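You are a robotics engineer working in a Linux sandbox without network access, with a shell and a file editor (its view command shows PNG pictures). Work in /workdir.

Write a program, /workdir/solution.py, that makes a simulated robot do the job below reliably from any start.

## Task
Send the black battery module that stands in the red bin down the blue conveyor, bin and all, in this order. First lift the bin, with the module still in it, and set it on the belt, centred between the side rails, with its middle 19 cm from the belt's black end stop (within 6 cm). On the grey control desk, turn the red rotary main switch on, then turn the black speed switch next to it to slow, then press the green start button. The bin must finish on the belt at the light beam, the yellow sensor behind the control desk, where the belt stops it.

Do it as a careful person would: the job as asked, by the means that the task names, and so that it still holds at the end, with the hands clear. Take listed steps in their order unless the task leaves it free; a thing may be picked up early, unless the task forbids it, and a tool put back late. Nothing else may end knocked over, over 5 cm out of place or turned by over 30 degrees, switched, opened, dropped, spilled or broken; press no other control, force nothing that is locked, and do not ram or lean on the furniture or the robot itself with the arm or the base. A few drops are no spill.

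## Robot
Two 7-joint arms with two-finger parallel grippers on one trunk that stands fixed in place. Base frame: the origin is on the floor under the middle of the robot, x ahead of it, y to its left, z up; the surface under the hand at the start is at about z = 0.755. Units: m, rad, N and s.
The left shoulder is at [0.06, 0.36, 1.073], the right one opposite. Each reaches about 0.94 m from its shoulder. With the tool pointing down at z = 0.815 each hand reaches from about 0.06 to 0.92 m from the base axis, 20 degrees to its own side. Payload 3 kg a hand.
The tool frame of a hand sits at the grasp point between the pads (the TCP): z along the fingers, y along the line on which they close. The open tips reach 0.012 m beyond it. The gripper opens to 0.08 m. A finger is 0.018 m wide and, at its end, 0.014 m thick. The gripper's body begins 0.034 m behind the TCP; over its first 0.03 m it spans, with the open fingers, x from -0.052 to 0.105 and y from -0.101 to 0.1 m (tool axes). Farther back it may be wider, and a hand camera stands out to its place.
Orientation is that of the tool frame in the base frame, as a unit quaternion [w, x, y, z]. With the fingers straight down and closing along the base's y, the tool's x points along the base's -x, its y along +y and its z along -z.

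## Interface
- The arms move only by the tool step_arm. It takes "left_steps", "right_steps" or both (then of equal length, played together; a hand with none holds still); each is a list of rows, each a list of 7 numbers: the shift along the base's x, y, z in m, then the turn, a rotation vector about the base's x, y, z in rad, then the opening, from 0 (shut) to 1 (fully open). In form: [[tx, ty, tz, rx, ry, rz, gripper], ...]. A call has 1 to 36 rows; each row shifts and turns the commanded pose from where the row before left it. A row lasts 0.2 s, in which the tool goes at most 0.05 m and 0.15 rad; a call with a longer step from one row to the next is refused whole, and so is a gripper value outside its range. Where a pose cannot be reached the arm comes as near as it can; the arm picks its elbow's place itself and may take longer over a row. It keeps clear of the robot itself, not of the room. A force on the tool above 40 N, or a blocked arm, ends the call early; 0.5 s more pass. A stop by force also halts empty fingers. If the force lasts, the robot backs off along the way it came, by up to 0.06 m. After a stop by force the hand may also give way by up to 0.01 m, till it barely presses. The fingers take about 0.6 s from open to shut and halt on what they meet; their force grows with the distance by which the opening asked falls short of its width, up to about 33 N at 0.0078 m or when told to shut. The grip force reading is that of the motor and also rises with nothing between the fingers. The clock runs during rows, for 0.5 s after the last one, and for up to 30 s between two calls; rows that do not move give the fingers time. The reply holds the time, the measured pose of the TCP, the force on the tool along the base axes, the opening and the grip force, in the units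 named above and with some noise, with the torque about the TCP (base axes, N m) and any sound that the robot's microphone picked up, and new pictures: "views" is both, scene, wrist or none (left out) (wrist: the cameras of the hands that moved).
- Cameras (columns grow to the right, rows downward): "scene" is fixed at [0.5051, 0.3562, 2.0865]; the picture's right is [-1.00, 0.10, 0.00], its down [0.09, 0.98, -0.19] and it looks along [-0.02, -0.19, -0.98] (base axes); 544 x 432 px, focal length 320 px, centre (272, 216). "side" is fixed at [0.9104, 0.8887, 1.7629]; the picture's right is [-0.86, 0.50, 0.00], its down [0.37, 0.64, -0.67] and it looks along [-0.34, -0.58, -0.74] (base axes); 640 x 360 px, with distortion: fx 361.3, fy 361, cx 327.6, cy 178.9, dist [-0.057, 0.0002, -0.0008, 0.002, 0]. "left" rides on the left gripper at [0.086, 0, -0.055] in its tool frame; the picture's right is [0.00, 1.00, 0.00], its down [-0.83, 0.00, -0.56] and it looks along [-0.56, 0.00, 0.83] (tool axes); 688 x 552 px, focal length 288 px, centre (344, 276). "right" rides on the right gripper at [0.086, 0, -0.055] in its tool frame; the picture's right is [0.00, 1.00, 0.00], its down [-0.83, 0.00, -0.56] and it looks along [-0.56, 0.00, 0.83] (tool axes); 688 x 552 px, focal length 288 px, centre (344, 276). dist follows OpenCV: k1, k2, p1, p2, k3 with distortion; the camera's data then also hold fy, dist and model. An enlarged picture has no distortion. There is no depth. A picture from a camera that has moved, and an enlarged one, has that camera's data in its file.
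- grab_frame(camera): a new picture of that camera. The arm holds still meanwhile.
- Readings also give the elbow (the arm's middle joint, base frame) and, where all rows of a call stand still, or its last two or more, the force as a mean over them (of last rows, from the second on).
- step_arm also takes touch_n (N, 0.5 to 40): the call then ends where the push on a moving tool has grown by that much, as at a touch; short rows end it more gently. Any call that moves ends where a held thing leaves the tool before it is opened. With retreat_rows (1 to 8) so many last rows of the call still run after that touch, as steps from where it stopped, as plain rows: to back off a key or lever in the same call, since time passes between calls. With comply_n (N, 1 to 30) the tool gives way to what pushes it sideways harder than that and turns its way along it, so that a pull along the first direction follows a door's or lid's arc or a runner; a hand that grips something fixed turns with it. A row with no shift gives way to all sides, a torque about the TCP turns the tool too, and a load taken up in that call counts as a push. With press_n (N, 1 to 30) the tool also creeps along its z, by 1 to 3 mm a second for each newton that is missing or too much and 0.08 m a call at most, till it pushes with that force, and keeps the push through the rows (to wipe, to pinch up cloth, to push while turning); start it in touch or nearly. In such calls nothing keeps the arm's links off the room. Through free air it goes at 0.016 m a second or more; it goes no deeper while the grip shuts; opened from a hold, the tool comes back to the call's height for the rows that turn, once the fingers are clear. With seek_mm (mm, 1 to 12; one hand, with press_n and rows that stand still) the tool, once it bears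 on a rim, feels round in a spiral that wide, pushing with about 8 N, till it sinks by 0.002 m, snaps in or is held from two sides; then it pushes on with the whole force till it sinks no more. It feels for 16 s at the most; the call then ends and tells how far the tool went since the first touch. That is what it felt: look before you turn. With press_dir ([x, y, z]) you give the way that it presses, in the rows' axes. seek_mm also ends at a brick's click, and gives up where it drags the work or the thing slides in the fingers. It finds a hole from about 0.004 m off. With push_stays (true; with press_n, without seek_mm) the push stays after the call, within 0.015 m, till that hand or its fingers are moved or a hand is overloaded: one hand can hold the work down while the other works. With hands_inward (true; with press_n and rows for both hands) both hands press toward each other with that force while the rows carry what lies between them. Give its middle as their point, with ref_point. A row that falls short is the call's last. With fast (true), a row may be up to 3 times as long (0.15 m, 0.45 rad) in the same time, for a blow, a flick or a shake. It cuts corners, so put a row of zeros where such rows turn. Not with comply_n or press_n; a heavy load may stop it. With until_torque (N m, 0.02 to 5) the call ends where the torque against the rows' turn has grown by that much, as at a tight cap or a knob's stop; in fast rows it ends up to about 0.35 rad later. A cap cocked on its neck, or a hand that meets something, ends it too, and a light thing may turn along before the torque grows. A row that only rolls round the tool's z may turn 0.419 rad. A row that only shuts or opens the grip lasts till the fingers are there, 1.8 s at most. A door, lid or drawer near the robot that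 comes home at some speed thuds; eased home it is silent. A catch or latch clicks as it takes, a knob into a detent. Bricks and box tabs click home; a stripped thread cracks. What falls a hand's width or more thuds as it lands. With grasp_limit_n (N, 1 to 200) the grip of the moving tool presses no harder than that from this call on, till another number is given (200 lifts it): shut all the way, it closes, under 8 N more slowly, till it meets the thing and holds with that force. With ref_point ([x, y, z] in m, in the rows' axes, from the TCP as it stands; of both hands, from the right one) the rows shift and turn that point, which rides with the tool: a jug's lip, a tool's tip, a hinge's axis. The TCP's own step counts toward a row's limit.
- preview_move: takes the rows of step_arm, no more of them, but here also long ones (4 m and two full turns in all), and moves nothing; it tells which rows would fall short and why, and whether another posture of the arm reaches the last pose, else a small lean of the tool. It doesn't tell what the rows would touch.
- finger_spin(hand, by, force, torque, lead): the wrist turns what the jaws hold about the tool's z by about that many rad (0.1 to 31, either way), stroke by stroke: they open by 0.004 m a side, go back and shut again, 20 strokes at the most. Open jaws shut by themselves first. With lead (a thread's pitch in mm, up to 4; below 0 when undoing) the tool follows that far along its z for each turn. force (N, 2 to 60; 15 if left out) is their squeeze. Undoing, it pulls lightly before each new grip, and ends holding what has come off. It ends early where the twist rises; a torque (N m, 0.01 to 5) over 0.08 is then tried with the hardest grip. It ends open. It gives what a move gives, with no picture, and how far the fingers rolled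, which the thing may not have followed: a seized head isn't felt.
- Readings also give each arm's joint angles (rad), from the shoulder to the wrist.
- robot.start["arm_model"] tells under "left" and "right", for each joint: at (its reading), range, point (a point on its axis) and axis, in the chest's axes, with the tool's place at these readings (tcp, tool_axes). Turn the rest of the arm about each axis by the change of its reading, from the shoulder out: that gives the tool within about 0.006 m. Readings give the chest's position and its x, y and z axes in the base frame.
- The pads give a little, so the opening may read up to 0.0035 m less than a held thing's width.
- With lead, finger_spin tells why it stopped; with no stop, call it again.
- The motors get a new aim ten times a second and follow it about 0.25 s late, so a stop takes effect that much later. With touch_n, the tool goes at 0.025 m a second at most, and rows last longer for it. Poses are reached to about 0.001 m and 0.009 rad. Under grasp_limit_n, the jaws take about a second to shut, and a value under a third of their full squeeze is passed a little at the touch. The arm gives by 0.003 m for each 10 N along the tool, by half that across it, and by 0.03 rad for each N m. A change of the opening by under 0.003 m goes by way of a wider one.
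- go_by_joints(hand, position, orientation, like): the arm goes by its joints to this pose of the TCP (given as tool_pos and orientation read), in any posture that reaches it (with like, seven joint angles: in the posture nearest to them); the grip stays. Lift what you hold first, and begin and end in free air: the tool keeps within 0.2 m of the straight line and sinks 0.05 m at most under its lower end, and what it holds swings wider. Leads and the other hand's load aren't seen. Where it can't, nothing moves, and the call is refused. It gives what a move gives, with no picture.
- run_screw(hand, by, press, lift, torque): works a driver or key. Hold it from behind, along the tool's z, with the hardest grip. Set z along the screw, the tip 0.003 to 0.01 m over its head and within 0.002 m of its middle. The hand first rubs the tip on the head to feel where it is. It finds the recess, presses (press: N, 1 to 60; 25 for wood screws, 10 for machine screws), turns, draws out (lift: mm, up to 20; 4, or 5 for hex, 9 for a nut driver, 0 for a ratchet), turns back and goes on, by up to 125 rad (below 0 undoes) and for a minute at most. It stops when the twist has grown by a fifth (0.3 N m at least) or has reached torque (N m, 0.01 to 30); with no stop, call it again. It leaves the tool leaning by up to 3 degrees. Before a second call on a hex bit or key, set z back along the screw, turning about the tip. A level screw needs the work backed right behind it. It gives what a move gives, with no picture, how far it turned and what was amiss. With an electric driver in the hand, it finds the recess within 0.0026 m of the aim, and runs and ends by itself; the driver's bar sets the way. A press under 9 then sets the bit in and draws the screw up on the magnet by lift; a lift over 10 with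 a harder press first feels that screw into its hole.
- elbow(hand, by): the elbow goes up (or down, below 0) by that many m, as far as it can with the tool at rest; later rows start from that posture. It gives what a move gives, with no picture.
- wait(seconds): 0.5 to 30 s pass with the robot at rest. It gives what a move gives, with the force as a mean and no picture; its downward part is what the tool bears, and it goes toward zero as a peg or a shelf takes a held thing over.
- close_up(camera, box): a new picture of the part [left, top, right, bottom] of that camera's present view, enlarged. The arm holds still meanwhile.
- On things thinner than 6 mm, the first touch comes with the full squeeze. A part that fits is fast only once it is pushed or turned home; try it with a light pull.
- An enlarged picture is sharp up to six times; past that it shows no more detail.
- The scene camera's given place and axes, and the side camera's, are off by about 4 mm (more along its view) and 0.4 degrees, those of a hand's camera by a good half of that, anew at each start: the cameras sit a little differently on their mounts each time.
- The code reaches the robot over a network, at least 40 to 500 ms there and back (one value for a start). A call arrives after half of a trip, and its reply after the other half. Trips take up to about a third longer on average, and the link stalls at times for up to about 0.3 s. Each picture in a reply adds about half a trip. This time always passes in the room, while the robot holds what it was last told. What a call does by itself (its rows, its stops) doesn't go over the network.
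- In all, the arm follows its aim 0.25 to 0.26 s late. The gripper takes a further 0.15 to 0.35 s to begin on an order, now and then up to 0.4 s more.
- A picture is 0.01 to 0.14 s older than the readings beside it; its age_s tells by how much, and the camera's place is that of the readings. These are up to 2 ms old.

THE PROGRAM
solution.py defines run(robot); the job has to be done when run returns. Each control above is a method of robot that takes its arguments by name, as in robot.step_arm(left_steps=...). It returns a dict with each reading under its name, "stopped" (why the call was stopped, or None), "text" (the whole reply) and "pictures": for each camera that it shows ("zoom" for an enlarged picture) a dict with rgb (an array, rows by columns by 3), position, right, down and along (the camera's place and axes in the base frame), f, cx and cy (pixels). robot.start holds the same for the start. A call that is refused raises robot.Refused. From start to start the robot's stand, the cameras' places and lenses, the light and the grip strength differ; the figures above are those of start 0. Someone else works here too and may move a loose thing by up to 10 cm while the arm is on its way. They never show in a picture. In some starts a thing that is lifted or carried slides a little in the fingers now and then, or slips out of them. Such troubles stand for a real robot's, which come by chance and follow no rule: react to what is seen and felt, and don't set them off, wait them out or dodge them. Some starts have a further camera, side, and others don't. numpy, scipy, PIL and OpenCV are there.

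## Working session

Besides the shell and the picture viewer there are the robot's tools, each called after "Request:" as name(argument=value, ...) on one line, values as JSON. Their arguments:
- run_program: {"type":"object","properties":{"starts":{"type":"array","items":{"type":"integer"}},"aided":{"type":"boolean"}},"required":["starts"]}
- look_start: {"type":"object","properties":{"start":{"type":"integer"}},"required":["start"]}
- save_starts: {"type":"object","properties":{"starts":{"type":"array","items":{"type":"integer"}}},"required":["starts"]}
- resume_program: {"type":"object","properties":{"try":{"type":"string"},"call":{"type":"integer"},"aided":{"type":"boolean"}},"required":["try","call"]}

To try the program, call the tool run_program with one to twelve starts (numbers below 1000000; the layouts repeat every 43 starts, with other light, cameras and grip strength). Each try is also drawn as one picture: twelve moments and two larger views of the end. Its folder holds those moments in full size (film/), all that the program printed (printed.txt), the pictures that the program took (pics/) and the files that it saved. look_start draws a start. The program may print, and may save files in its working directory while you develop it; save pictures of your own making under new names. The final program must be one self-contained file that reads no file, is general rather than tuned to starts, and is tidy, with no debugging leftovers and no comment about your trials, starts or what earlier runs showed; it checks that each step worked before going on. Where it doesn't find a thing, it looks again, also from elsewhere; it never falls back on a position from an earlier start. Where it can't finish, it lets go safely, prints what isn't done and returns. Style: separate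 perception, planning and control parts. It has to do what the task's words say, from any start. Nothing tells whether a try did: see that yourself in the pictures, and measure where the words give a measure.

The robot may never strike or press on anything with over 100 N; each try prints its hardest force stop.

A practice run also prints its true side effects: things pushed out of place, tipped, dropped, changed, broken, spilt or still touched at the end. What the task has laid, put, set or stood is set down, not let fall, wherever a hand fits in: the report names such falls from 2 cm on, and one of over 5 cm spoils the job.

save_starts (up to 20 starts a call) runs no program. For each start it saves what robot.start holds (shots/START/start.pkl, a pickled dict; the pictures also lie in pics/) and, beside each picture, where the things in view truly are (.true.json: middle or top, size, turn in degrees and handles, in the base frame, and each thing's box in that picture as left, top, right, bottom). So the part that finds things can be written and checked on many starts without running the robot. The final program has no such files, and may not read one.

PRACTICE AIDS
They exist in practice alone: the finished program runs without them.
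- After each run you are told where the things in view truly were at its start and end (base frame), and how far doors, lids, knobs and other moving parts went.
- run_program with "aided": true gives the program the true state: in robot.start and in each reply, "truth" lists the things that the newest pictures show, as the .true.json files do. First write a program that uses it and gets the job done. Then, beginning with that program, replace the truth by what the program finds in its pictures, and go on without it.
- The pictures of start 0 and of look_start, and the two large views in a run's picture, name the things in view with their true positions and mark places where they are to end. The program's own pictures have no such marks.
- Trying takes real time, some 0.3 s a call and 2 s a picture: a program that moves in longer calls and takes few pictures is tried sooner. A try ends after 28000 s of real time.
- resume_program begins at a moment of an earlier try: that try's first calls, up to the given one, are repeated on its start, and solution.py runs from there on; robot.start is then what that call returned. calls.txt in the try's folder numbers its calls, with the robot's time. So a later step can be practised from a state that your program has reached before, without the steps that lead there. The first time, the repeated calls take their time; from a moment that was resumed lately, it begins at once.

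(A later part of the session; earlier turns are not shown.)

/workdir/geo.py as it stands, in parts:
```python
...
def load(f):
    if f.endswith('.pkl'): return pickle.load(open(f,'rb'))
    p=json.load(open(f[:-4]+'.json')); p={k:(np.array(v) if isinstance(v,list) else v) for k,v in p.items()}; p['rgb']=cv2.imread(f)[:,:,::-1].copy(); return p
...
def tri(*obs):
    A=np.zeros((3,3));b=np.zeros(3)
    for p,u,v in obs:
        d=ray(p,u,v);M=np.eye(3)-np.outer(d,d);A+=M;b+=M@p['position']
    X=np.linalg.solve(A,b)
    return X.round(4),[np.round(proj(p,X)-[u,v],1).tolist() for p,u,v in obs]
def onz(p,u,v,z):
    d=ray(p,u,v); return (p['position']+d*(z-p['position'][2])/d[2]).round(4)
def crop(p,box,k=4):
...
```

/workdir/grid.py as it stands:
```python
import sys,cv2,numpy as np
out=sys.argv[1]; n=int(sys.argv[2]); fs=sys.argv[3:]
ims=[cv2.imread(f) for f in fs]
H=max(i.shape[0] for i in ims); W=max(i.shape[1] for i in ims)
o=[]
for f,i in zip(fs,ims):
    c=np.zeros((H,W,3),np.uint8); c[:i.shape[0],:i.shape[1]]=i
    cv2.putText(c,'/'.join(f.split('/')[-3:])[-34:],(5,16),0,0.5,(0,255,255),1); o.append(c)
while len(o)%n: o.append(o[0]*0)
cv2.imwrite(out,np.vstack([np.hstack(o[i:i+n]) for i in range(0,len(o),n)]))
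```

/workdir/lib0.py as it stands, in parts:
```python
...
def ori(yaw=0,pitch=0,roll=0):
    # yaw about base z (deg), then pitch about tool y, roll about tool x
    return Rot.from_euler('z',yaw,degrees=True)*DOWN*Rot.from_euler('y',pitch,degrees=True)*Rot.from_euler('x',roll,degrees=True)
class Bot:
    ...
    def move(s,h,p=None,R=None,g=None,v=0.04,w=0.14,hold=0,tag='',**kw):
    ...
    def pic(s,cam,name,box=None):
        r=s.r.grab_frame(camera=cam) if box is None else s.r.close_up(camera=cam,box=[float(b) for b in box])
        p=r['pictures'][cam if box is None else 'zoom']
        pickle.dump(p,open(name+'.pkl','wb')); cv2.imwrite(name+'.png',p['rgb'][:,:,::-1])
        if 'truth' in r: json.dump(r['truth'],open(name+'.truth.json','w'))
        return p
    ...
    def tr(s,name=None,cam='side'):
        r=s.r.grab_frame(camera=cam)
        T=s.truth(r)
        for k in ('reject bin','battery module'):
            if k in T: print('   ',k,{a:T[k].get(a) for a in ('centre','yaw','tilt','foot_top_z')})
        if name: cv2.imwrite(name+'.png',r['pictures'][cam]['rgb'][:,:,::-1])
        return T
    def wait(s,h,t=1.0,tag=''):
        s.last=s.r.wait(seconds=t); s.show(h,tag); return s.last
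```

View /workdir/pics/g1.png

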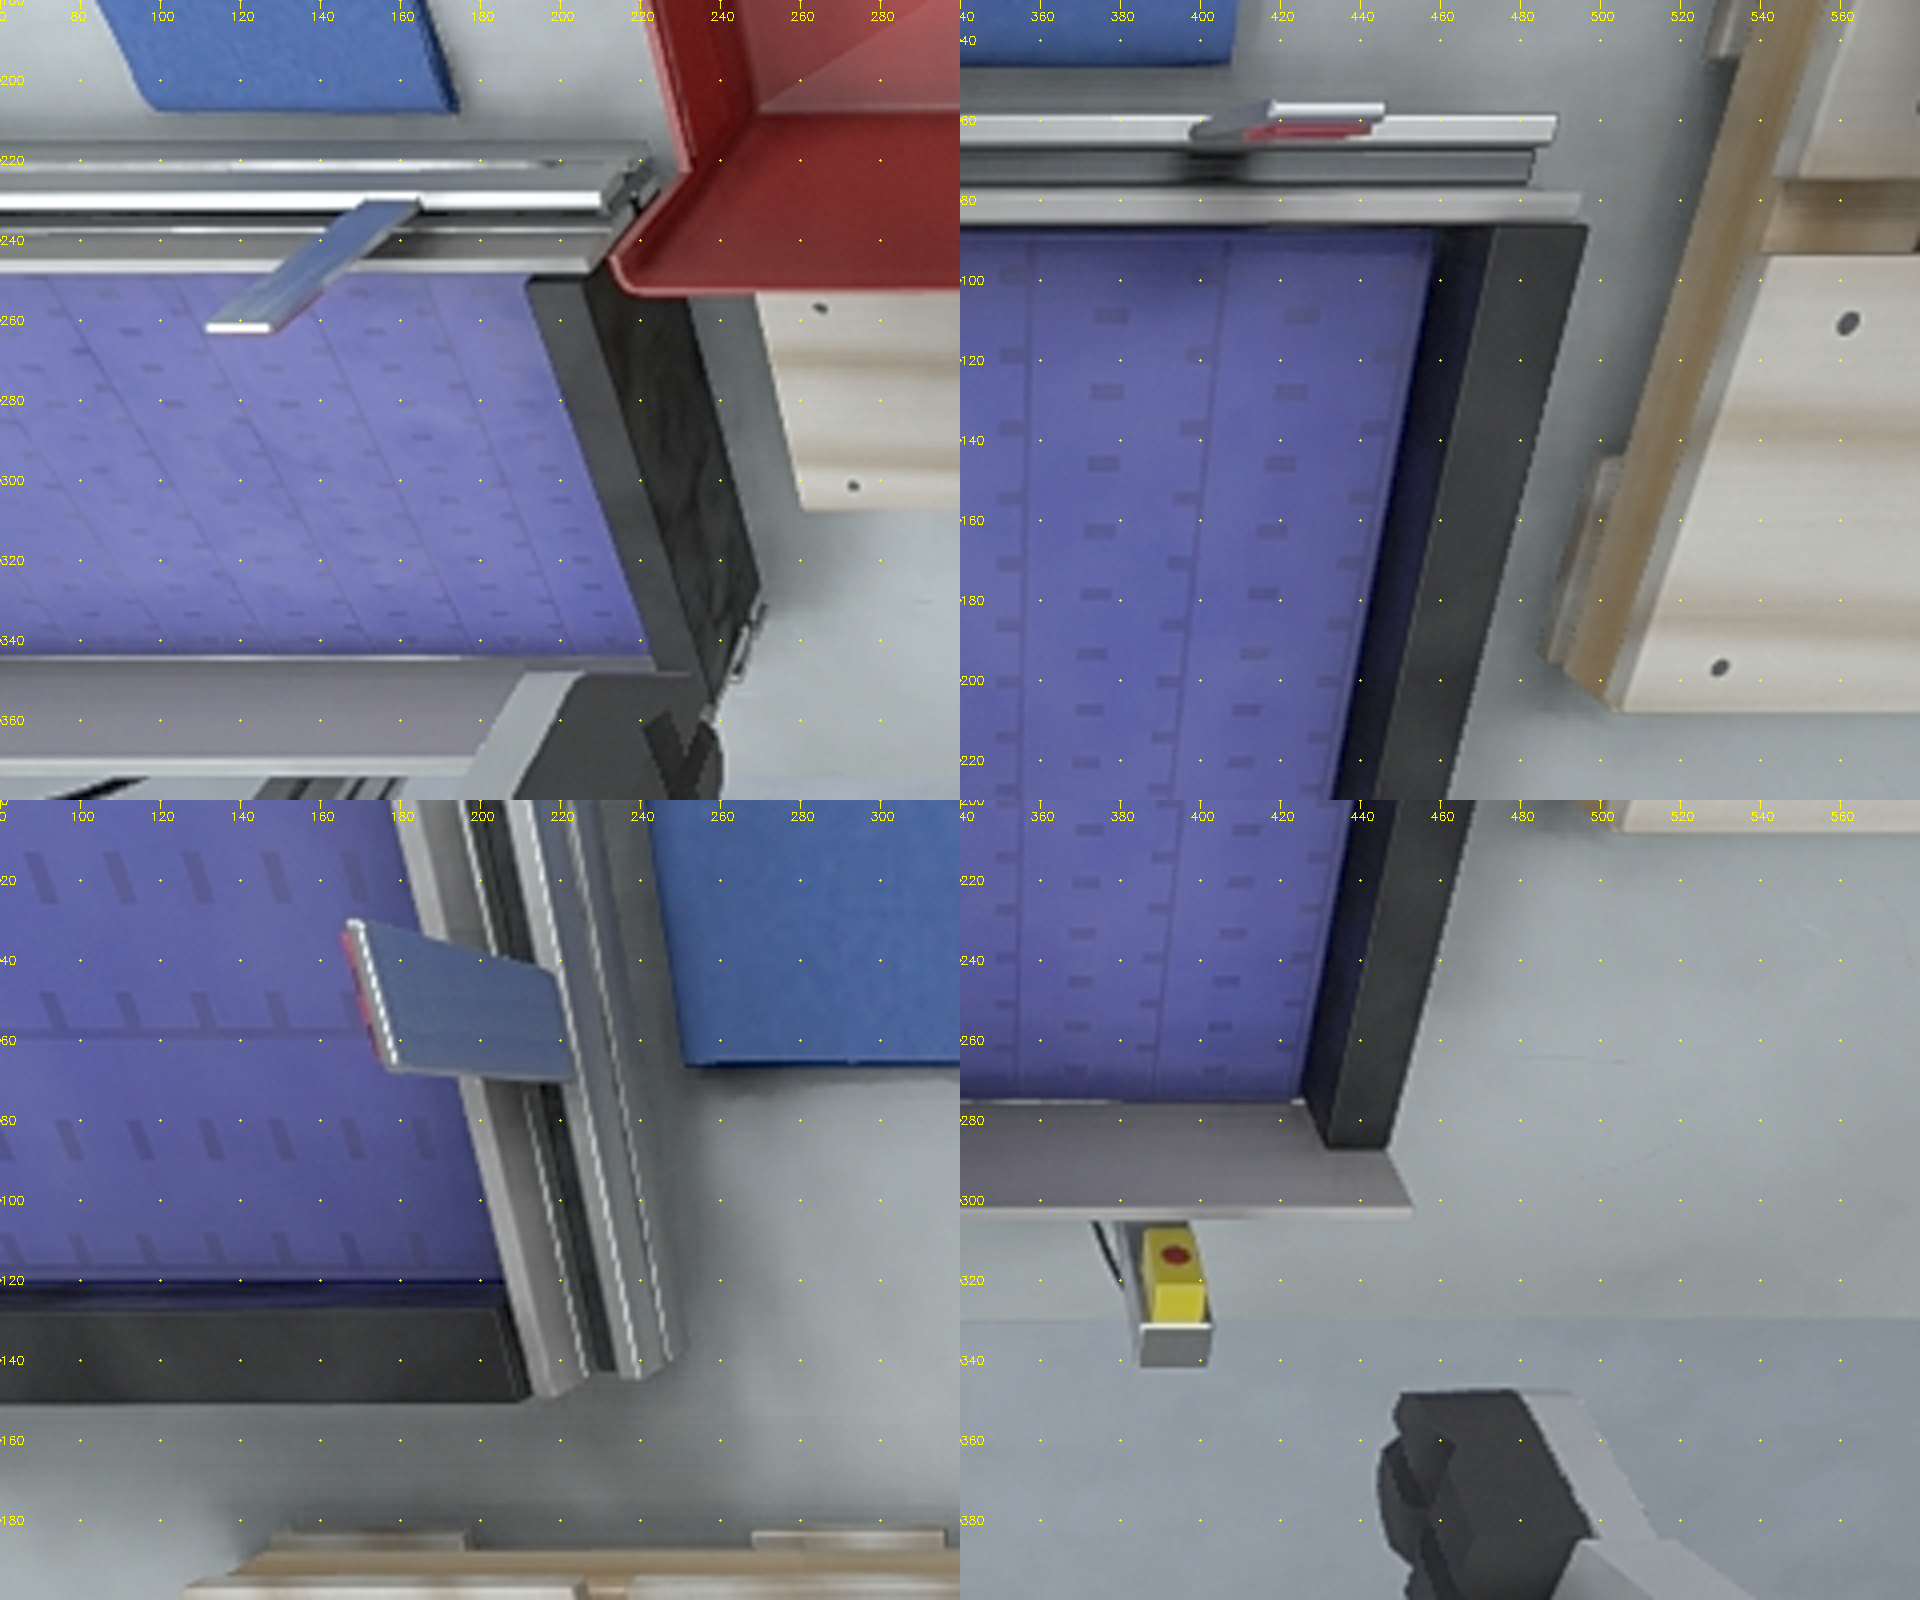

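```bash
cd /workdir; python3 - <<'E'
from geo import *
V={i:load(f'runs/004_start0/v{i}.pkl') for i in range(1,10)}
print('post -y',tri((V[1],112,262),(V[6],418,57),(V[3],169,31)))
print('post +y',tri((V[1],127,262),(V[6],446,57),(V[3],178,66)))
print('stop near inner top',tri((V[1],192,251),(V[6],473.5,86),(V[3],205,127)))
print('stop near outer top',tri((V[1],206,251),(V[6],497,86),(V[3],210,150)))
print('near rail end',tri((V[1],208,246),(V[6],495,82),(V[3],216,149)))
print('belt corners',onz(V[6],458,88,0.76),onz(V[6],426,275,0.76),onz(V[1],160,344,0.76))
print('far rail top: x',[ (z,onz(V[6],400,302,z)[0],onz(V[1],160,370,z)[0]) for z in (0.79,0.8,0.81,0.82,0.83)])
print('near rail top: x',[ (z,onz(V[6],400,86,z)[0],onz(V[1],160,248,z)[0]) for z in (0.76,0.77,0.78,0.79)])
print('sensor',onz(V[6],394,314,0.83),onz(V[6],394,314,0.82))
a=crop(V[7],(200,160,440,360)); b=crop(V[8],(230,200,470,400)); c=crop(V[9],(220,290,460,490)); d=crop(V[7],(440,160,680,360))
cv2.imwrite('pics/g1.png',np.vstack([np.hstack([a,b]),np.hstack([c,d])]))
E
```

```text
post -y (array([0.701 , 0.3043, 0.8422]), [[0.4, -0.3], [1.9, 0.5], [-0.9, -3.1]])
post +y (array([0.7008, 0.3241, 0.8429]), [[0.5, -0.1], [1.8, 0.1], [-0.7, -2.7]])
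stop near inner top (array([0.7195, 0.372 , 0.7794]), [[-0.1, -0.6], [1.3, 0.8], [-0.5, -1.2]])
stop near outer top (array([0.7194, 0.3934, 0.7805]), [[0.0, -0.3], [1.2, 0.7], [-0.1, -1.1]])
near rail end (array([0.7161, 0.3941, 0.772 ]), [[0.1, 0.0], [0.9, 0.4], [0.2, -1.0]])
belt corners [0.7209 0.363  0.76  ] [0.945  0.3672 0.76  ] [0.9401 0.235  0.76  ]
far rail top: x [(0.79, np.float64(0.9702), np.float64(0.9808)), (0.8, np.float64(0.962), np.float64(0.9679)), (0.81, np.float64(0.9538), np.float64(0.955)), (0.82, np.float64(0.9456), np.float64(0.9421)), (0.83, np.float64(0.9374), np.float64(0.9292))]
near rail top: x [(0.76, np.float64(0.7193), np.float64(0.7261)), (0.77, np.float64(0.7191), np.float64(0.7206)), (0.78, np.float64(0.719), np.float64(0.7152)), (0.79, np.float64(0.7189), np.float64(0.7098))]
sensor [0.9568 0.3126 0.83  ] [0.9657 0.3149 0.82  ]
```

View /workdir/pics/g1.png

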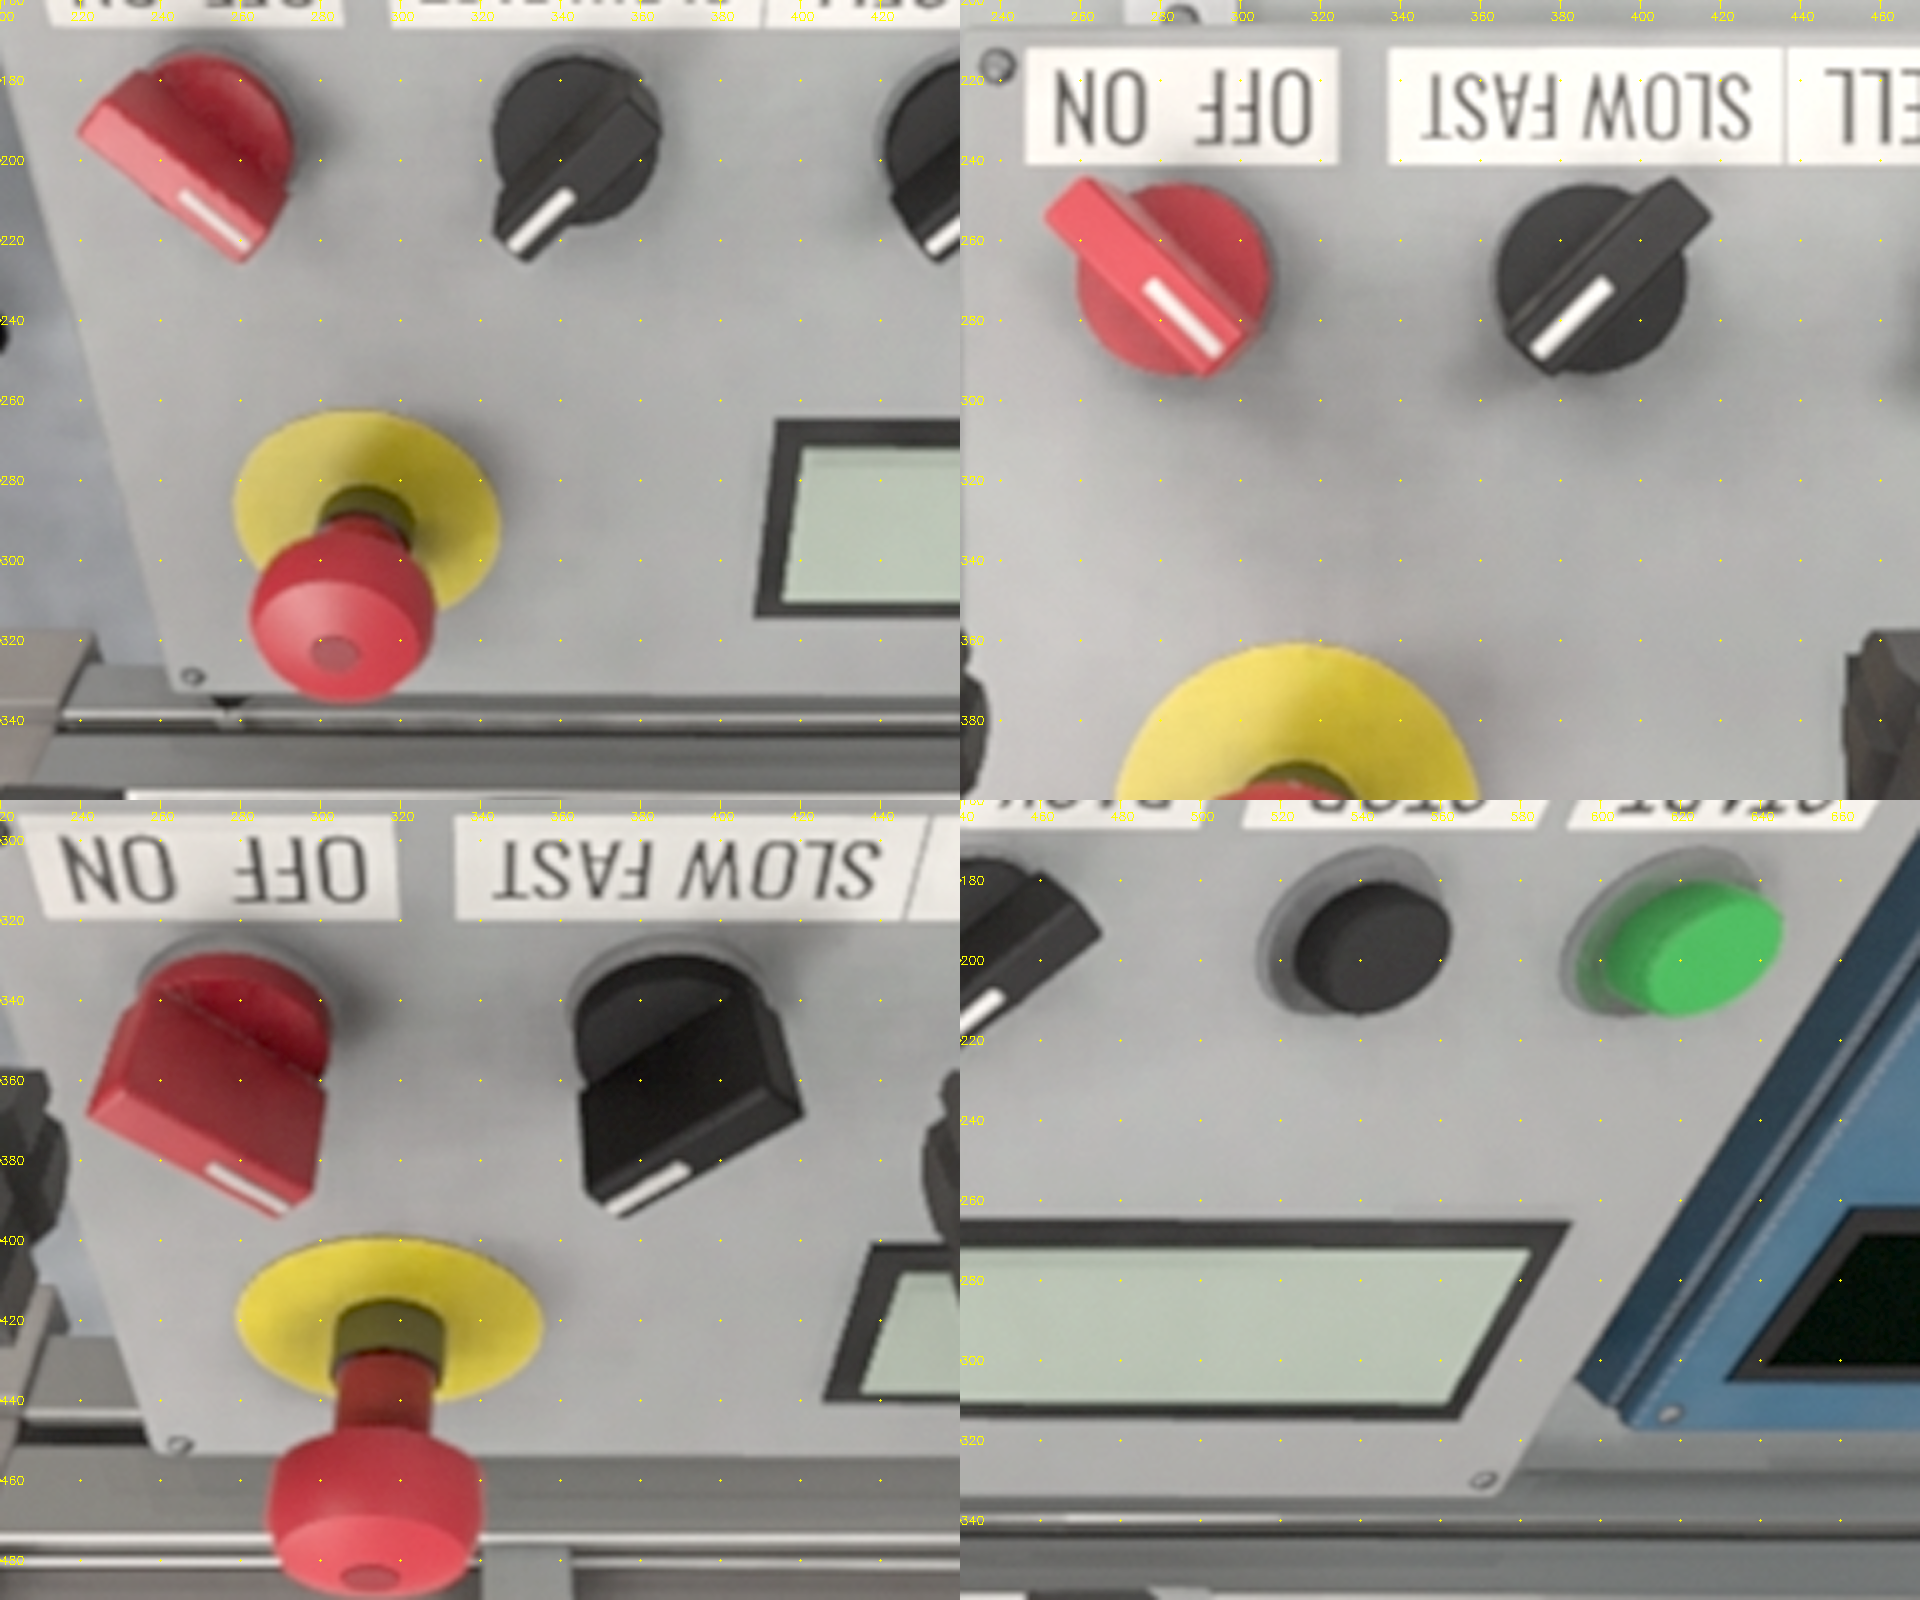

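```bash
cd /workdir; python3 - <<'E'
from geo import *
V={i:load(f'runs/004_start0/v{i}.pkl') for i in range(1,10)}
print('red line in',tri((V[7],246,208.5),(V[8],277,271),(V[9],272,381.5)))
print('red line out',tri((V[7],261.5,222),(V[8],294.5,288.5),(V[9],291,392.5)))
print('red tail a',tri((V[7],219.5,193),(V[8],251,254),(V[9],241.5,368)))
print('red tail b',tri((V[7],227,184.5),(V[8],261.5,244),(V[9],250,362)))
print('red nose',tri((V[7],260,225.5),(V[8],291,294.5),(V[9],289,394.5)))
print('blk line in',tri((V[7],342,208.5),(V[8],392,271),(V[9],391,381.5)))
print('blk line out',tri((V[7],328,222),(V[8],374,288.5),(V[9],372,393)))
print('estop top',tri((V[7],284,323),(V[9],312.5,484),(V[8],305,444)))
print('screw',tri((V[7],248,329),(V[9],265,451),(V[8],239,480)))
print('green top',onz(V[7],628,197,0.77),onz(V[7],628,197,0.772))
print('base edges',onz(V[8],259,270,0.763),onz(V[8],307.5,270,0.763))
E
cat > e5.py <<'E'
def lean(th,tw=0): return Rot.from_euler('x',tw,degrees=True)*Rot.from_euler('y',-th,degrees=True)*ori(-90,0)
def knob(b,c,a0,a1,name):
    h='right'
    b.move(h,[c[0],c[1],0.85],ori(a0),g=0.35)
    b.move(h,[c[0],c[1],0.80],v=0.02)
    b.move(h,[c[0],c[1],0.779],v=0.004,touch_n=4,tag='down')
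    b.pic(h,name+'0')
    b.move(h,g=0,hold=1,grasp_limit_n=15,tag='grip')
    for a in np.linspace(a0,a1,7)[1:]:
        b.move(h,None,ori(a),w=0.1,tag='turn %d'%a)
    b.move(h,g=0.35,hold=2)
    b.move(h,[c[0],c[1],0.85],v=0.02)
    b.pic(h,name+'1')
def run(robot):
    b=Bot(robot)
    R=lean(23); z=R.apply([0,0,1])
    off=-0.003*z
    yg=0.598
    b.move('left',np.array([0.497,yg,1.0])+off,R,g=0.55,hold=2)
    b.move('left',np.array([0.497,yg,0.875])+off,v=0.03)
    b.move('left',np.array([0.497,yg,0.84])+off,v=0.002,touch_n=4)
    p=np.array(b.last['left_tool_pos'])+[0,0,0.0005]
    b.move('left',p,g=0,hold=3)
    b.move('left',p+[0,0,0.01],v=0.004)
    b.move('left',p+[0,0,0.035],lean(24.5,3),v=0.005)
    b.wait('left',1); b.tr('l0','left')
    b.move('left',p+[0.255,0,0.035],v=0.015); b.tr('l1','left')
    b.move('left',p+[0.255,-0.42,0.035],v=0.015); b.tr('l2','left')
    b.move('left',p+[0.255,-0.42,-0.03],v=0.002,touch_n=5); b.tr('l3','left')
    b.move('left',None,lean(23),tag='unt')
    b.wait('left',1)
    b.move('left',g=0.55,hold=3)
    b.move('left',np.array(b.last['left_tool_pos'])+[0,0,0.15]); b.tr('l4','left')
    b.move('left',[0.55,0.35,1.1],ori(0))
    knob(b,[0.505,-0.54],45,-45,'m')
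    knob(b,[0.505,-0.47],-45,45,'s')
    h='right'
    b.move(h,[0.505,-0.26,0.85],ori(0),g=0)
    b.move(h,[0.505,-0.26,0.795],v=0.02)
    b.move(h,[0.505,-0.26,0.772],v=0.002,touch_n=8,tag='press')
    b.move(h,[0.505,-0.26,0.90],v=0.03)
    b.pic(h,'p0')
    for i in range(8):
        b.wait(h,2); b.tr(None,'scene')
    b.pic(h,'p1')
E
cat lib0.py e5.py > solution.py
```

```text
red line in (array([ 0.5062, -0.5389,  0.7833]), [[-1.1, -0.7], [0.3, 0.7], [0.9, 0.2]])
red line out (array([ 0.5164, -0.5291,  0.7835]), [[-0.3, -0.5], [-0.6, 0.4], [0.9, 0.2]])
red tail a (array([ 0.4959, -0.5547,  0.7821]), [[-0.4, -0.5], [-0.0, 0.4], [0.5, 0.2]])
red tail b (array([ 0.49  , -0.5484,  0.7827]), [[-0.9, -0.4], [-0.2, 0.3], [1.3, 0.0]])
red nose (array([ 0.5198, -0.5311,  0.7824]), [[-0.4, -0.1], [-0.0, 0.1], [0.5, -0.0]])
blk line in (array([ 0.5063, -0.4715,  0.7833]), [[-0.2, -0.5], [-0.2, 0.5], [0.5, 0.3]])
blk line out (array([ 0.5165, -0.4818,  0.7837]), [[-0.6, -0.2], [0.4, 0.3], [0.4, 0.0]])
estop top (array([ 0.5987, -0.5204,  0.7998]), [[-0.8, -0.6], [0.4, 0.1], [0.6, 0.9]])
screw (array([ 0.65  , -0.5722,  0.7547]), [[-0.4, -0.5], [-0.1, 0.2], [0.7, 0.8]])
green top [ 0.5033 -0.264   0.77  ] [ 0.5026 -0.266   0.772 ]
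base edges [ 0.5048 -0.5557  0.763 ] [ 0.5049 -0.5237  0.763 ]
```

Request:
run_program(starts=[0], aided=true)

```text
start 0: the program ran to its end; ended at 106 s after 70 calls; force stops 0; side effects: none; picture: runs/009_start0/film.png
truly, at the start (base frame, m): reject bin middle [0.58, 0.6, 0.831], turned 0.0 degrees; conveyor loading spot top [0.835, 0.18, 0.76], turned -90.0 degrees; bench main switch middle [0.505, -0.54, 0.769], turned to -45.0 degrees (shut -45.0, open 45.0); belt speed switch middle [0.505, -0.47, 0.769], turned to 45.0 degrees (shut -45.0, open 45.0); belt start button middle [0.505, -0.26, 0.765], slid to -0.0 (shut 0.0, open 0.004); conveyor light beam top [0.835, -0.42, 0.76], turned -90.0 degrees; battery module middle [0.58, 0.67, 0.855], turned -90.0 degrees; bench emergency stop middle [0.6, -0.52, 0.789], slid to 0.0 (shut 0.0, open 0.008); belt direction switch middle [0.505, -0.395, 0.769], turned to 45.0 degrees (shut -45.0, open 45.0); belt stop button middle [0.505, -0.32, 0.765], slid to -0.0 (shut 0.0, open 0.004); small wooden pallet middle [0.65, 0.65, 0.738], turned -90.0 degrees; rag middle [0.62, 0.26, 0.708], its own corners [[0.557, 0.324, 0.706], [0.556, 0.318, 0.708], [0.56, 0.318, 0.709], [0.563, 0.322, 0.711]], 27% lying open
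truly, at the end (base frame, m): reject bin middle [0.836, -0.358, 0.82], turned 1.0 degrees; conveyor loading spot top [0.835, 0.18, 0.76], turned -90.0 degrees; bench main switch middle [0.505, -0.54, 0.769], turned to 45.0 degrees (shut -45.0, open 45.0); belt speed switch middle [0.505, -0.47, 0.769], turned to -44.9 degrees (shut -45.0, open 45.0); belt start button middle [0.505, -0.26, 0.765], slid to -0.0 (shut 0.0, open 0.004); conveyor light beam top [0.835, -0.42, 0.76], turned -90.0 degrees; belt stop button middle [0.505, -0.32, 0.765], slid to -0.0 (shut 0.0, open 0.004); belt direction switch middle [0.505, -0.395, 0.769], turned to 45.0 degrees (shut -45.0, open 45.0); test button middle [0.525, -0.1, 0.75], slid to -0.0 (shut 0.0, open 0.004); bench emergency stop middle [0.6, -0.52, 0.789], slid to 0.0 (shut 0.0, open 0.008); battery module middle [0.835, -0.287, 0.844], turned -89.0 degrees; sprung contact pin middle [0.56, 0.035, 0.739], slid to -0.0 (shut 0.0, open 0.003); rag middle [0.62, 0.26, 0.708], its own corners [[0.557, 0.324, 0.706], [0.556, 0.318, 0.708], [0.56, 0.318, 0.709], [0.563, 0.322, 0.711]], 27% lying open
truly, parts that move: bench main switch turns from -45 (shut) to 45 (open) degrees: -45 at the start, -45 to 45 on the way, 45 at the end; belt speed switch turns from -45 (shut) to 45 (open) degrees: 45 at the start, -44.9 to 45 on the way, -44.9 at the end; belt start button slides from 0 (shut) to 4 (open) mm: -0 at the start, -0 to 3.2 on the way, -0 at the end; bench emergency stop slides from 0 (shut) to 8 (open) mm: 0 at the start, 0 to 0 on the way, 0 at the end; belt direction switch turns from -45 (shut) to 45 (open) degrees: 45 at the start, 45 to 45 on the way, 45 at the end; belt stop button slides from 0 (shut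) to 4 (open) mm: -0 at the start, -0 to -0 on the way, -0 at the end; test button slides from 0 (shut) to 4 (open) mm: -0 at the start, -0 to -0 on the way, -0 at the end; sprung contact pin slides from 0 (shut) to 3 (open) mm: -0 at the start, -0 to -0 on the way, -0 at the end
battery module {'centre': [0.835, -0.278, 0.844], 'yaw': -89.0, 'tilt': 0, 'foot_top_z': [0.764, 0.924]}
 right t 89.7 p [0.504, -0.2603, 0.8988] erot [0.002 0.002 0.   ] F [0.3, -0.8, 0.9] M [0.01, -0.02, -0.01] gap 0.0 0.0 stop None []
    reject bin {'centre': [0.836, -0.358, 0.82], 'yaw': 1.0, 'tilt': 0, 'foot_top_z': [0.76, 0.88]}
    battery module {'centre': [0.835, -0.287, 0.844], 'yaw': -89.0, 'tilt': 0, 'foot_top_z': [0.764, 0.924]}
 right t 92.4 p [0.504, -0.2603, 0.8988] erot [0.002 0.002 0.   ] F [-0.1, -1.0, 0.6] M [0.01, -0.01, 0.02] gap 0.0 0.2 stop None []
    reject bin {'centre': [0.836, -0.358, 0.82], 'yaw': 1.0, 'tilt': 0, 'foot_top_z': [0.76, 0.88]}
    battery module {'centre': [0.835, -0.287, 0.844], 'yaw': -89.0, 'tilt': 0, 'foot_top_z': [0.764, 0.924]}
 right t 95.0 p [0.504, -0.2603, 0.8988] erot [0.002 0.002 0.   ] F [-0.1, 0.0, -0.6] M [0.03, 0.02, -0.01] gap 0.0 0.0 stop None []
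    reject bin {'centre': [0.836, -0.358, 0.82], 'yaw': 1.0, 'tilt': 0, 'foot_top_z': [0.76, 0.88]}
    battery module {'centre': [0.835, -0.287, 0.844], 'yaw': -89.0, 'tilt': 0, 'foot_top_z': [0.764, 0.924]}
 right t 97.7 p [0.504, -0.2603, 0.8988] erot [0.002 0.002 0.   ] F [0.2, 0.2, 0.8] M [-0.04, -0.01, -0.02] gap 0.0 0.1 stop None []
    reject bin {'centre': [0.836, -0.358, 0.82], 'yaw': 1.0, 'tilt': 0, 'foot_top_z': [0.76, 0.88]}
    battery module {'centre': [0.835, -0.287, 0.844], 'yaw': -89.0, 'tilt': 0, 'foot_top_z': [0.764, 0.924]}
 right t 100.3 p [0.504, -0.2603, 0.8988] erot [0.002 0.002 0.   ] F [0.1, -0.2, 0.5] M [-0.03, 0.01, -0.01] gap 0.0 0.0 stop None []
    reject bin {'centre': [0.836, -0.358, 0.82], 'yaw': 1.0, 'tilt': 0, 'foot_top_z': [0.76, 0.88]}
    battery module {'centre': [0.835, -0.287, 0.844], 'yaw': -89.0, 'tilt': 0, 'foot_top_z': [0.764, 0.924]}
 right t 103.0 p [0.504, -0.2603, 0.8988] erot [0.002 0.002 0.   ] F [1.0, 0.3, -0.2] M [0.04, 0.0, -0.01] gap 0.0 0.1 stop None []
    reject bin {'centre': [0.836, -0.358, 0.82], 'yaw': 1.0, 'tilt': 0, 'foot_top_z': [0.76, 0.88]}
    battery module {'centre': [0.835, -0.287, 0.844], 'yaw': -89.0, 'tilt': 0, 'foot_top_z': [0.764, 0.924]}
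 right t 105.6 p [0.504, -0.2603, 0.8988] erot [0.002 0.002 0.   ] F [-0.6, 0.7, 0.5] M [0.02, -0.06, -0.02] gap 0.0 0.1 stop None []
    reject bin {'centre': [0.836, -0.358, 0.82], 'yaw': 1.0, 'tilt': 0, 'foot_top_z': [0.76, 0.88]}
    battery module {'centre': [0.835, -0.287, 0.844], 'yaw': -89.0, 'tilt': 0, 'foot_top_z': [0.764, 0.924]}
```

```bash
cd /workdir; cd $(ls -d runs/* | tail -1); cut -c1-420 printed.txt; python3 ../../grid.py ../../pics/g1.png 3 l2.png l4.png m0.png s1.png p0.png p1.png
```

```text
 left t 3.4 p [0.4959, 0.5991, 1.0021] erot [-0.001 -0.     0.003] F [0.1, -0.1, 0.1] M [-0.01, -0.01, 0.01] gap 0.0441 0.1 stop None []
 left t 4.9 p [0.4959, 0.598, 0.8761] erot [ 0.001 -0.001  0.003] F [-0.6, 0.2, -0.6] M [0.02, -0.04, 0.01] gap 0.0441 0.1 stop None []
 left t 8.3 p [0.4956, 0.598, 0.8544] erot [-0.001 -0.     0.003] F [0.3, 0.1, 0.1] M [0.0, 0.02, 0.03] gap 0.0441 0.1 stop stopped in row 14 (left hand): the force on the tool changed by as much as was asked; the commanded pose now lies on the row's line, as far along as the tool got ["stopped in row 14 (left hand): the force on the tool changed by as much as was asked; the commanded pose now lies on the row's line,
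 left t 10.3 p [0.496, 0.5978, 0.8546] erot [ 0.001  0.003 -0.004] F [1.6, 0.0, 2.2] M [0.04, 0.11, -0.18] gap 0.0097 33.2 stop None []
 left t 11.5 p [0.4958, 0.5971, 0.8596] erot [-0.013  0.027  0.   ] F [-0.3, -0.4, -10.1] M [-0.4, 0.8, -0.03] gap 0.0094 32.3 stop None []
 left t 14.2 p [0.4953, 0.5968, 0.8893] erot [-0.     0.003 -0.   ] F [0.6, 0.1, -10.4] M [-0.46, 0.84, 0.0] gap 0.0101 33.2 stop None []
 left t 15.8 p [0.4953, 0.5968, 0.8893] erot [-0.     0.003 -0.   ] F [0.6, 0.3, -9.6] M [-0.45, 0.86, -0.03] gap 0.0101 33.6 stop None []
    reject bin {'centre': [0.579, 0.599, 0.866], 'yaw': 0.0, 'tilt': 1, 'foot_top_z': [0.802, 0.93]}
    battery module {'centre': [0.58, 0.669, 0.892], 'yaw': -90.0, 'tilt': 1, 'foot_top_z': [0.811, 0.973]}
 left t 20.6 p [0.7513, 0.5975, 0.8904] erot [ 0.     0.006 -0.003] F [0.1, 0.9, -9.4] M [-0.51, 0.8, -0.01] gap 0.01 33.5 stop None []
    reject bin {'centre': [0.835, 0.6, 0.867], 'yaw': 0.0, 'tilt': 1, 'foot_top_z': [0.804, 0.931]}
    battery module {'centre': [0.835, 0.669, 0.893], 'yaw': -90.0, 'tilt': 1, 'foot_top_z': [0.812, 0.974]}
 left t 26.8 p [0.7513, 0.1781, 0.8898] erot [ 0.     0.003 -0.003] F [0.9, -0.3, -10.7] M [-0.55, 0.86, 0.02] gap 0.01 32.9 stop None []
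    reject bin {'centre': [0.835, 0.18, 0.867], 'yaw': 0.0, 'tilt': 1, 'foot_top_z': [0.804, 0.93]}
    battery module {'centre': [0.836, 0.249, 0.892], 'yaw': -90.0, 'tilt': 1, 'foot_top_z': [0.811, 0.973]}
 left t 32.7 p [0.7515, 0.1773, 0.8445] erot [-0.007  0.002 -0.004] F [-1.1, -0.5, -8.2] M [-0.69, 0.95, -0.09] gap 0.0101 33.1 stop stopped in row 26 (left hand): the force on the tool changed by as much as was asked; the commanded pose now lies on the row's line, as far along as the tool got ["stopped in row 26 (left hand): the force on the tool changed by as much as was asked; the commanded pose now lies on the ro
    reject bin {'centre': [0.836, 0.179, 0.821], 'yaw': -1.0, 'tilt': 1, 'foot_top_z': [0.76, 0.883]}
    battery module {'centre': [0.836, 0.248, 0.846], 'yaw': -91.0, 'tilt': 1, 'foot_top_z': [0.765, 0.926]}
unt left t 33.5 p [0.7522, 0.1769, 0.8457] erot [ 0.026 -0.015  0.001] F [1.1, -0.9, -6.0] M [0.03, 0.47, -0.07] gap 0.01 33.3 stop None []
 left t 35.1 p [0.7518, 0.1768, 0.8453] erot [ 0.029 -0.012  0.   ] F [1.9, -1.8, -4.0] M [0.17, 0.36, -0.09] gap 0.01 32.8 stop None []
 left t 38.2 p [0.7504, 0.1765, 0.8448] erot [ 0.008 -0.003  0.002] F [0.0, 0.2, 0.3] M [0.01, 0.04, -0.03] gap 0.0443 0.1 stop None []
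 left t 39.6 p [0.7517, 0.1788, 0.9929] erot [ 0.01  -0.001  0.002] F [0.1, 0.9, -0.5] M [-0.03, -0.01, 0.0] gap 0.0443 0.0 stop None []
    reject bin {'centre': [0.836, 0.178, 0.82], 'yaw': 1.0, 'tilt': 0, 'foot_top_z': [0.76, 0.88]}
    battery module {'centre': [0.835, 0.249, 0.844], 'yaw': -89.0, 'tilt': 0, 'foot_top_z': [0.764, 0.924]}
 left t 42.6 p [0.549, 0.35, 1.1] erot [ 0.002  0.004 -0.004] F [-0.4, 0.2, 0.8] M [0.06, 0.0, 0.01] gap 0.0443 0.1 stop None []
 right t 44.4 p [0.5046, -0.5387, 0.8486] erot [-0.003 -0.003  0.   ] F [-0.5, 1.0, 0.9] M [-0.04, 0.0, 0.01] gap 0.0282 0.1 stop None []
 right t 45.5 p [0.5047, -0.5385, 0.8005] erot [-0.003 -0.003 -0.001] F [0.4, 0.6, 1.3] M [0.0, -0.03, -0.01] gap 0.0282 0.0 stop None []
down right t 47.3 p [0.5045, -0.5393, 0.7791] erot [-0.003 -0.003 -0.001] F [0.0, 0.6, 0.2] M [0.01, -0.01, -0.01] gap 0.0282 0.1 stop None []
grip right t 50.0 p [0.5054, -0.5396, 0.7791] erot [0. 0. 0.] F [2.3, -1.4, -0.4] M [0.26, -0.05, -0.05] gap 0.01 16.7 stop None []
turn 30 right t 51.2 p [0.5054, -0.5397, 0.7791] erot [ 0.001 -0.002 -0.002] F [3.0, -0.1, -0.3] M [0.18, -0.1, 0.02] gap 0.01 16.6 stop None []
turn 15 right t 52.3 p [0.5055, -0.5399, 0.7791] erot [ 0.001 -0.004  0.003] F [2.1, 0.0, 0.3] M [0.18, -0.19, -0.05] gap 0.01 16.9 stop None []
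turn 0 right t 53.6 p [0.5055, -0.54, 0.7791] erot [ 0.    -0.004  0.   ] F [3.1, -0.2, 0.1] M [0.14, -0.11, -0.01] gap 0.01 16.2 stop None []
turn -15 right t 54.8 p [0.5055, -0.5401, 0.7791] erot [-0.001 -0.004  0.003] F [0.6, -0.4, -0.1] M [-0.02, 0.24, 0.01] gap 0.01 16.1 stop None []
turn -30 right t 55.9 p [0.5053, -0.5404, 0.7791] erot [-0.003 -0.003  0.004] F [-0.4, 0.5, 0.9] M [0.03, -0.12, 0.01] gap 0.01 16.9 stop None []
turn -45 right t 57.1 p [0.5053, -0.5405, 0.7791] erot [-0.003 -0.003 -0.   ] F [-0.4, -1.1, 4.0] M [-0.02, 0.23, -0.01] gap 0.01 16.4 stop None ['heard: click']
 right t 58.6 p [0.5053, -0.5405, 0.778] erot [-0.003 -0.003 -0.   ] F [0.3, 0.0, 0.2] M [0.0, -0.01, -0.03] gap 0.0278 0.0 stop None []
 right t 60.0 p [0.5042, -0.5397, 0.8494] erot [-0.003 -0.003 -0.   ] F [-0.4, 0.3, 0.6] M [0.0, -0.02, 0.01] gap 0.0278 0.1 stop None []
 right t 61.0 p [0.5026, -0.4687, 0.8509] erot [-0.005 -0.002 -0.003] F [-0.4, 0.1, -0.2] M [0.0, -0.05, 0.0] gap 0.0278 0.0 stop None []
 right t 62.2 p [0.5043, -0.4707, 0.7989] erot [-0.001 -0.002 -0.   ] F [0.0, 0.4, 0.0] M [0.07, -0.03, -0.01] gap 0.0278 0.0 stop None []
down right t 63.9 p [0.5052, -0.4697, 0.7787] erot [-0.003 -0.003 -0.003] F [-0.5, -0.2, 0.0] M [0.04, -0.01, 0.0] gap 0.0278 0.1 stop None []
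grip right t 66.9 p [0.5048, -0.47, 0.7787] erot [-0.003 -0.003 -0.   ] F [0.1, 0.3, -0.1] M [0.12, 0.16, -0.02] gap 0.01 16.8 stop None []
turn -30 right t 68.1 p [0.5048, -0.4701, 0.7787] erot [-0.001 -0.004  0.002] F [0.7, -0.6, 0.2] M [-0.04, 0.07, -0.03] gap 0.01 16.3 stop None []
turn -15 right t 69.2 p [0.5048, -0.4701, 0.7787] erot [-0.001 -0.004 -0.001] F [-0.2, -0.3, -0.4] M [-0.05, 0.0, 0.03] gap 0.01 16.8 stop None []
turn 0 right t 70.4 p [0.5048, -0.4701, 0.7787] erot [ 0.    -0.004 -0.002] F [1.3, -0.2, -0.8] M [0.09, -0.11, 0.02] gap 0.01 16.3 stop None []
turn 15 right t 71.5 p [0.5048, -0.4701, 0.7787] erot [ 0.001 -0.004 -0.003] F [-0.8, 0.4, 0.5] M [-0.01, -0.18, 0.03] gap 0.01 16.5 stop None []
turn 30 right t 72.7 p [0.5048, -0.4701, 0.7787] erot [ 0.001 -0.004  0.002] F [-0.4, 0.4, 0.5] M [-0.08, 0.11, -0.01] gap 0.01 16.6 stop None []
turn 45 right t 73.8 p [0.5049, -0.4702, 0.7787] erot [ 0.003 -0.003 -0.004] F [-2.6, -0.5, 0.2] M [-0.15, -0.05, 0.01] gap 0.01 16.9 stop None ['heard: click']
 right t 75.4 p [0.5058, -0.4702, 0.7788] erot [ 0.001 -0.002 -0.004] F [-0.8, -0.5, -0.1] M [-0.02, 0.02, -0.01] gap 0.0281 0.0 stop None []
 right t 76.8 p [0.5042, -0.4716, 0.8493] erot [ 0.003 -0.003 -0.004] F [-0.2, 0.0, -0.2] M [-0.03, -0.01, 0.01] gap 0.0281 0.0 stop None []
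 right t 78.7 p [0.5072, -0.26, 0.8497] erot [ 0.     0.002 -0.004] F [-1.1, 0.2, -0.4] M [0.04, 0.02, 0.0] gap 0.0 0.2 stop None []
 right t 79.9 p [0.5068, -0.2612, 0.7948] erot [0.004 0.002 0.   ] F [-1.3, 0.5, 0.4] M [0.0, 0.03, 0.0] gap 0.0 0.0 stop None []
press right t 82.8 p [0.5056, -0.2598, 0.7791] erot [0.002 0.    0.   ] F [0.0, -0.4, 2.8] M [0.03, -0.02, -0.01] gap 0.0 0.0 stop stopped in row 12 (right hand): the force on the tool changed by as much as was asked; the commanded pose now lies on the row's line, as far along as the tool got ['heard: click', "stopped in row 12 (right hand): the force on the tool changed by as much as was asked; the commanded pose no
 right t 84.4 p [0.5039, -0.2604, 0.899] erot [0.002 0.    0.   ] F [-0.3, 0.5, 0.3] M [-0.01, 0.02, -0.01] gap 0.0 0.0 stop None []
 right t 87.0 p [0.504, -0.2603, 0.8988] erot [0.002 0.002 0.   ] F [1.3, 0.4, -0.2] M [0.0, -0.04, 0.0] gap 0.0 0.1 stop None []
    reject bin {'centre': [0.836, -0.349, 0.82], 'yaw': 1.0, 'tilt': 0, 'foot_top_z': [0.76, 0.88]}
    battery module {'centre': [0.835, -0.278, 0.844], 'yaw': -89.0, 'tilt': 0, 'foot_top_z': [0.764, 0.924]}
 right t 89.7 p [0.504, -0.2603, 0.8988] erot [0.002 0.002 0.   ] F [0.3, -0.8, 0.9] M [0.01, -0.02, -0.01] gap 0.0 0.0 stop None []
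    reject bin {'centre': [0.836, -0.358, 0.82], 'yaw': 1.0, 'tilt': 0, 'foot_top_z': [0.76, 0.88]}
    battery module {'centre': [0.835, -0.287, 0.844], 'yaw': -89.0, 'tilt': 0, 'foot_top_z': [0.764, 0.924]}
 right t 92.4 p [0.504, -0.2603, 0.8988] erot [0.002 0.002 0.   ] F [-0.1, -1.0, 0.6] M [0.01, -0.01, 0.02] gap 0.0 0.2 stop None []
    reject bin {'centre': [0.836, -0.358, 0.82], 'yaw': 1.0, 'tilt': 0, 'foot_top_z': [0.76, 0.88]}
    battery module {'centre': [0.835, -0.287, 0.844], 'yaw': -89.0, 'tilt': 0, 'foot_top_z': [0.764, 0.924]}
 right t 95.0 p [0.504, -0.2603, 0.8988] erot [0.002 0.002 0.   ] F [-0.1, 0.0, -0.6] M [0.03, 0.02, -0.01] gap 0.0 0.0 stop None []
    reject bin {'centre': [0.836, -0.358, 0.82], 'yaw': 1.0, 'tilt': 0, 'foot_top_z': [0.76, 0.88]}
    battery module {'centre': [0.835, -0.287, 0.844], 'yaw': -89.0, 'tilt': 0, 'foot_top_z': [0.764, 0.924]}
 right t 97.7 p [0.504, -0.2603, 0.8988] erot [0.002 0.002 0.   ] F [0.2, 0.2, 0.8] M [-0.04, -0.01, -0.02] gap 0.0 0.1 stop None []
    reject bin {'centre': [0.836, -0.358, 0.82], 'yaw': 1.0, 'tilt': 0, 'foot_top_z': [0.76, 0.88]}
    battery module {'centre': [0.835, -0.287, 0.844], 'yaw': -89.0, 'tilt': 0, 'foot_top_z': [0.764, 0.924]}
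 right t 100.3 p [0.504, -0.2603, 0.8988] erot [0.002 0.002 0.   ] F [0.1, -0.2, 0.5] M [-0.03, 0.01, -0.01] gap 0.0 0.0 stop None []
    reject bin {'centre': [0.836, -0.358, 0.82], 'yaw': 1.0, 'tilt': 0, 'foot_top_z': [0.76, 0.88]}
    battery module {'centre': [0.835, -0.287, 0.844], 'yaw': -89.0, 'tilt': 0, 'foot_top_z': [0.764, 0.924]}
 right t 103.0 p [0.504, -0.2603, 0.8988] erot [0.002 0.002 0.   ] F [1.0, 0.3, -0.2] M [0.04, 0.0, -0.01] gap 0.0 0.1 stop None []
    reject bin {'centre': [0.836, -0.358, 0.82], 'yaw': 1.0, 'tilt': 0, 'foot_top_z': [0.76, 0.88]}
    battery module {'centre': [0.835, -0.287, 0.844], 'yaw': -89.0, 'tilt': 0, 'foot_top_z': [0.764, 0.924]}
 right t 105.6 p [0.504, -0.2603, 0.8988] erot [0.002 0.002 0.   ] F [-0.6, 0.7, 0.5] M [0.02, -0.06, -0.02] gap 0.0 0.1 stop None []
    reject bin {'centre': [0.836, -0.358, 0.82], 'yaw': 1.0, 'tilt': 0, 'foot_top_z': [0.76, 0.88]}
    battery module {'centre': [0.835, -0.287, 0.844], 'yaw': -89.0, 'tilt': 0, 'foot_top_z': [0.764, 0.924]}
```

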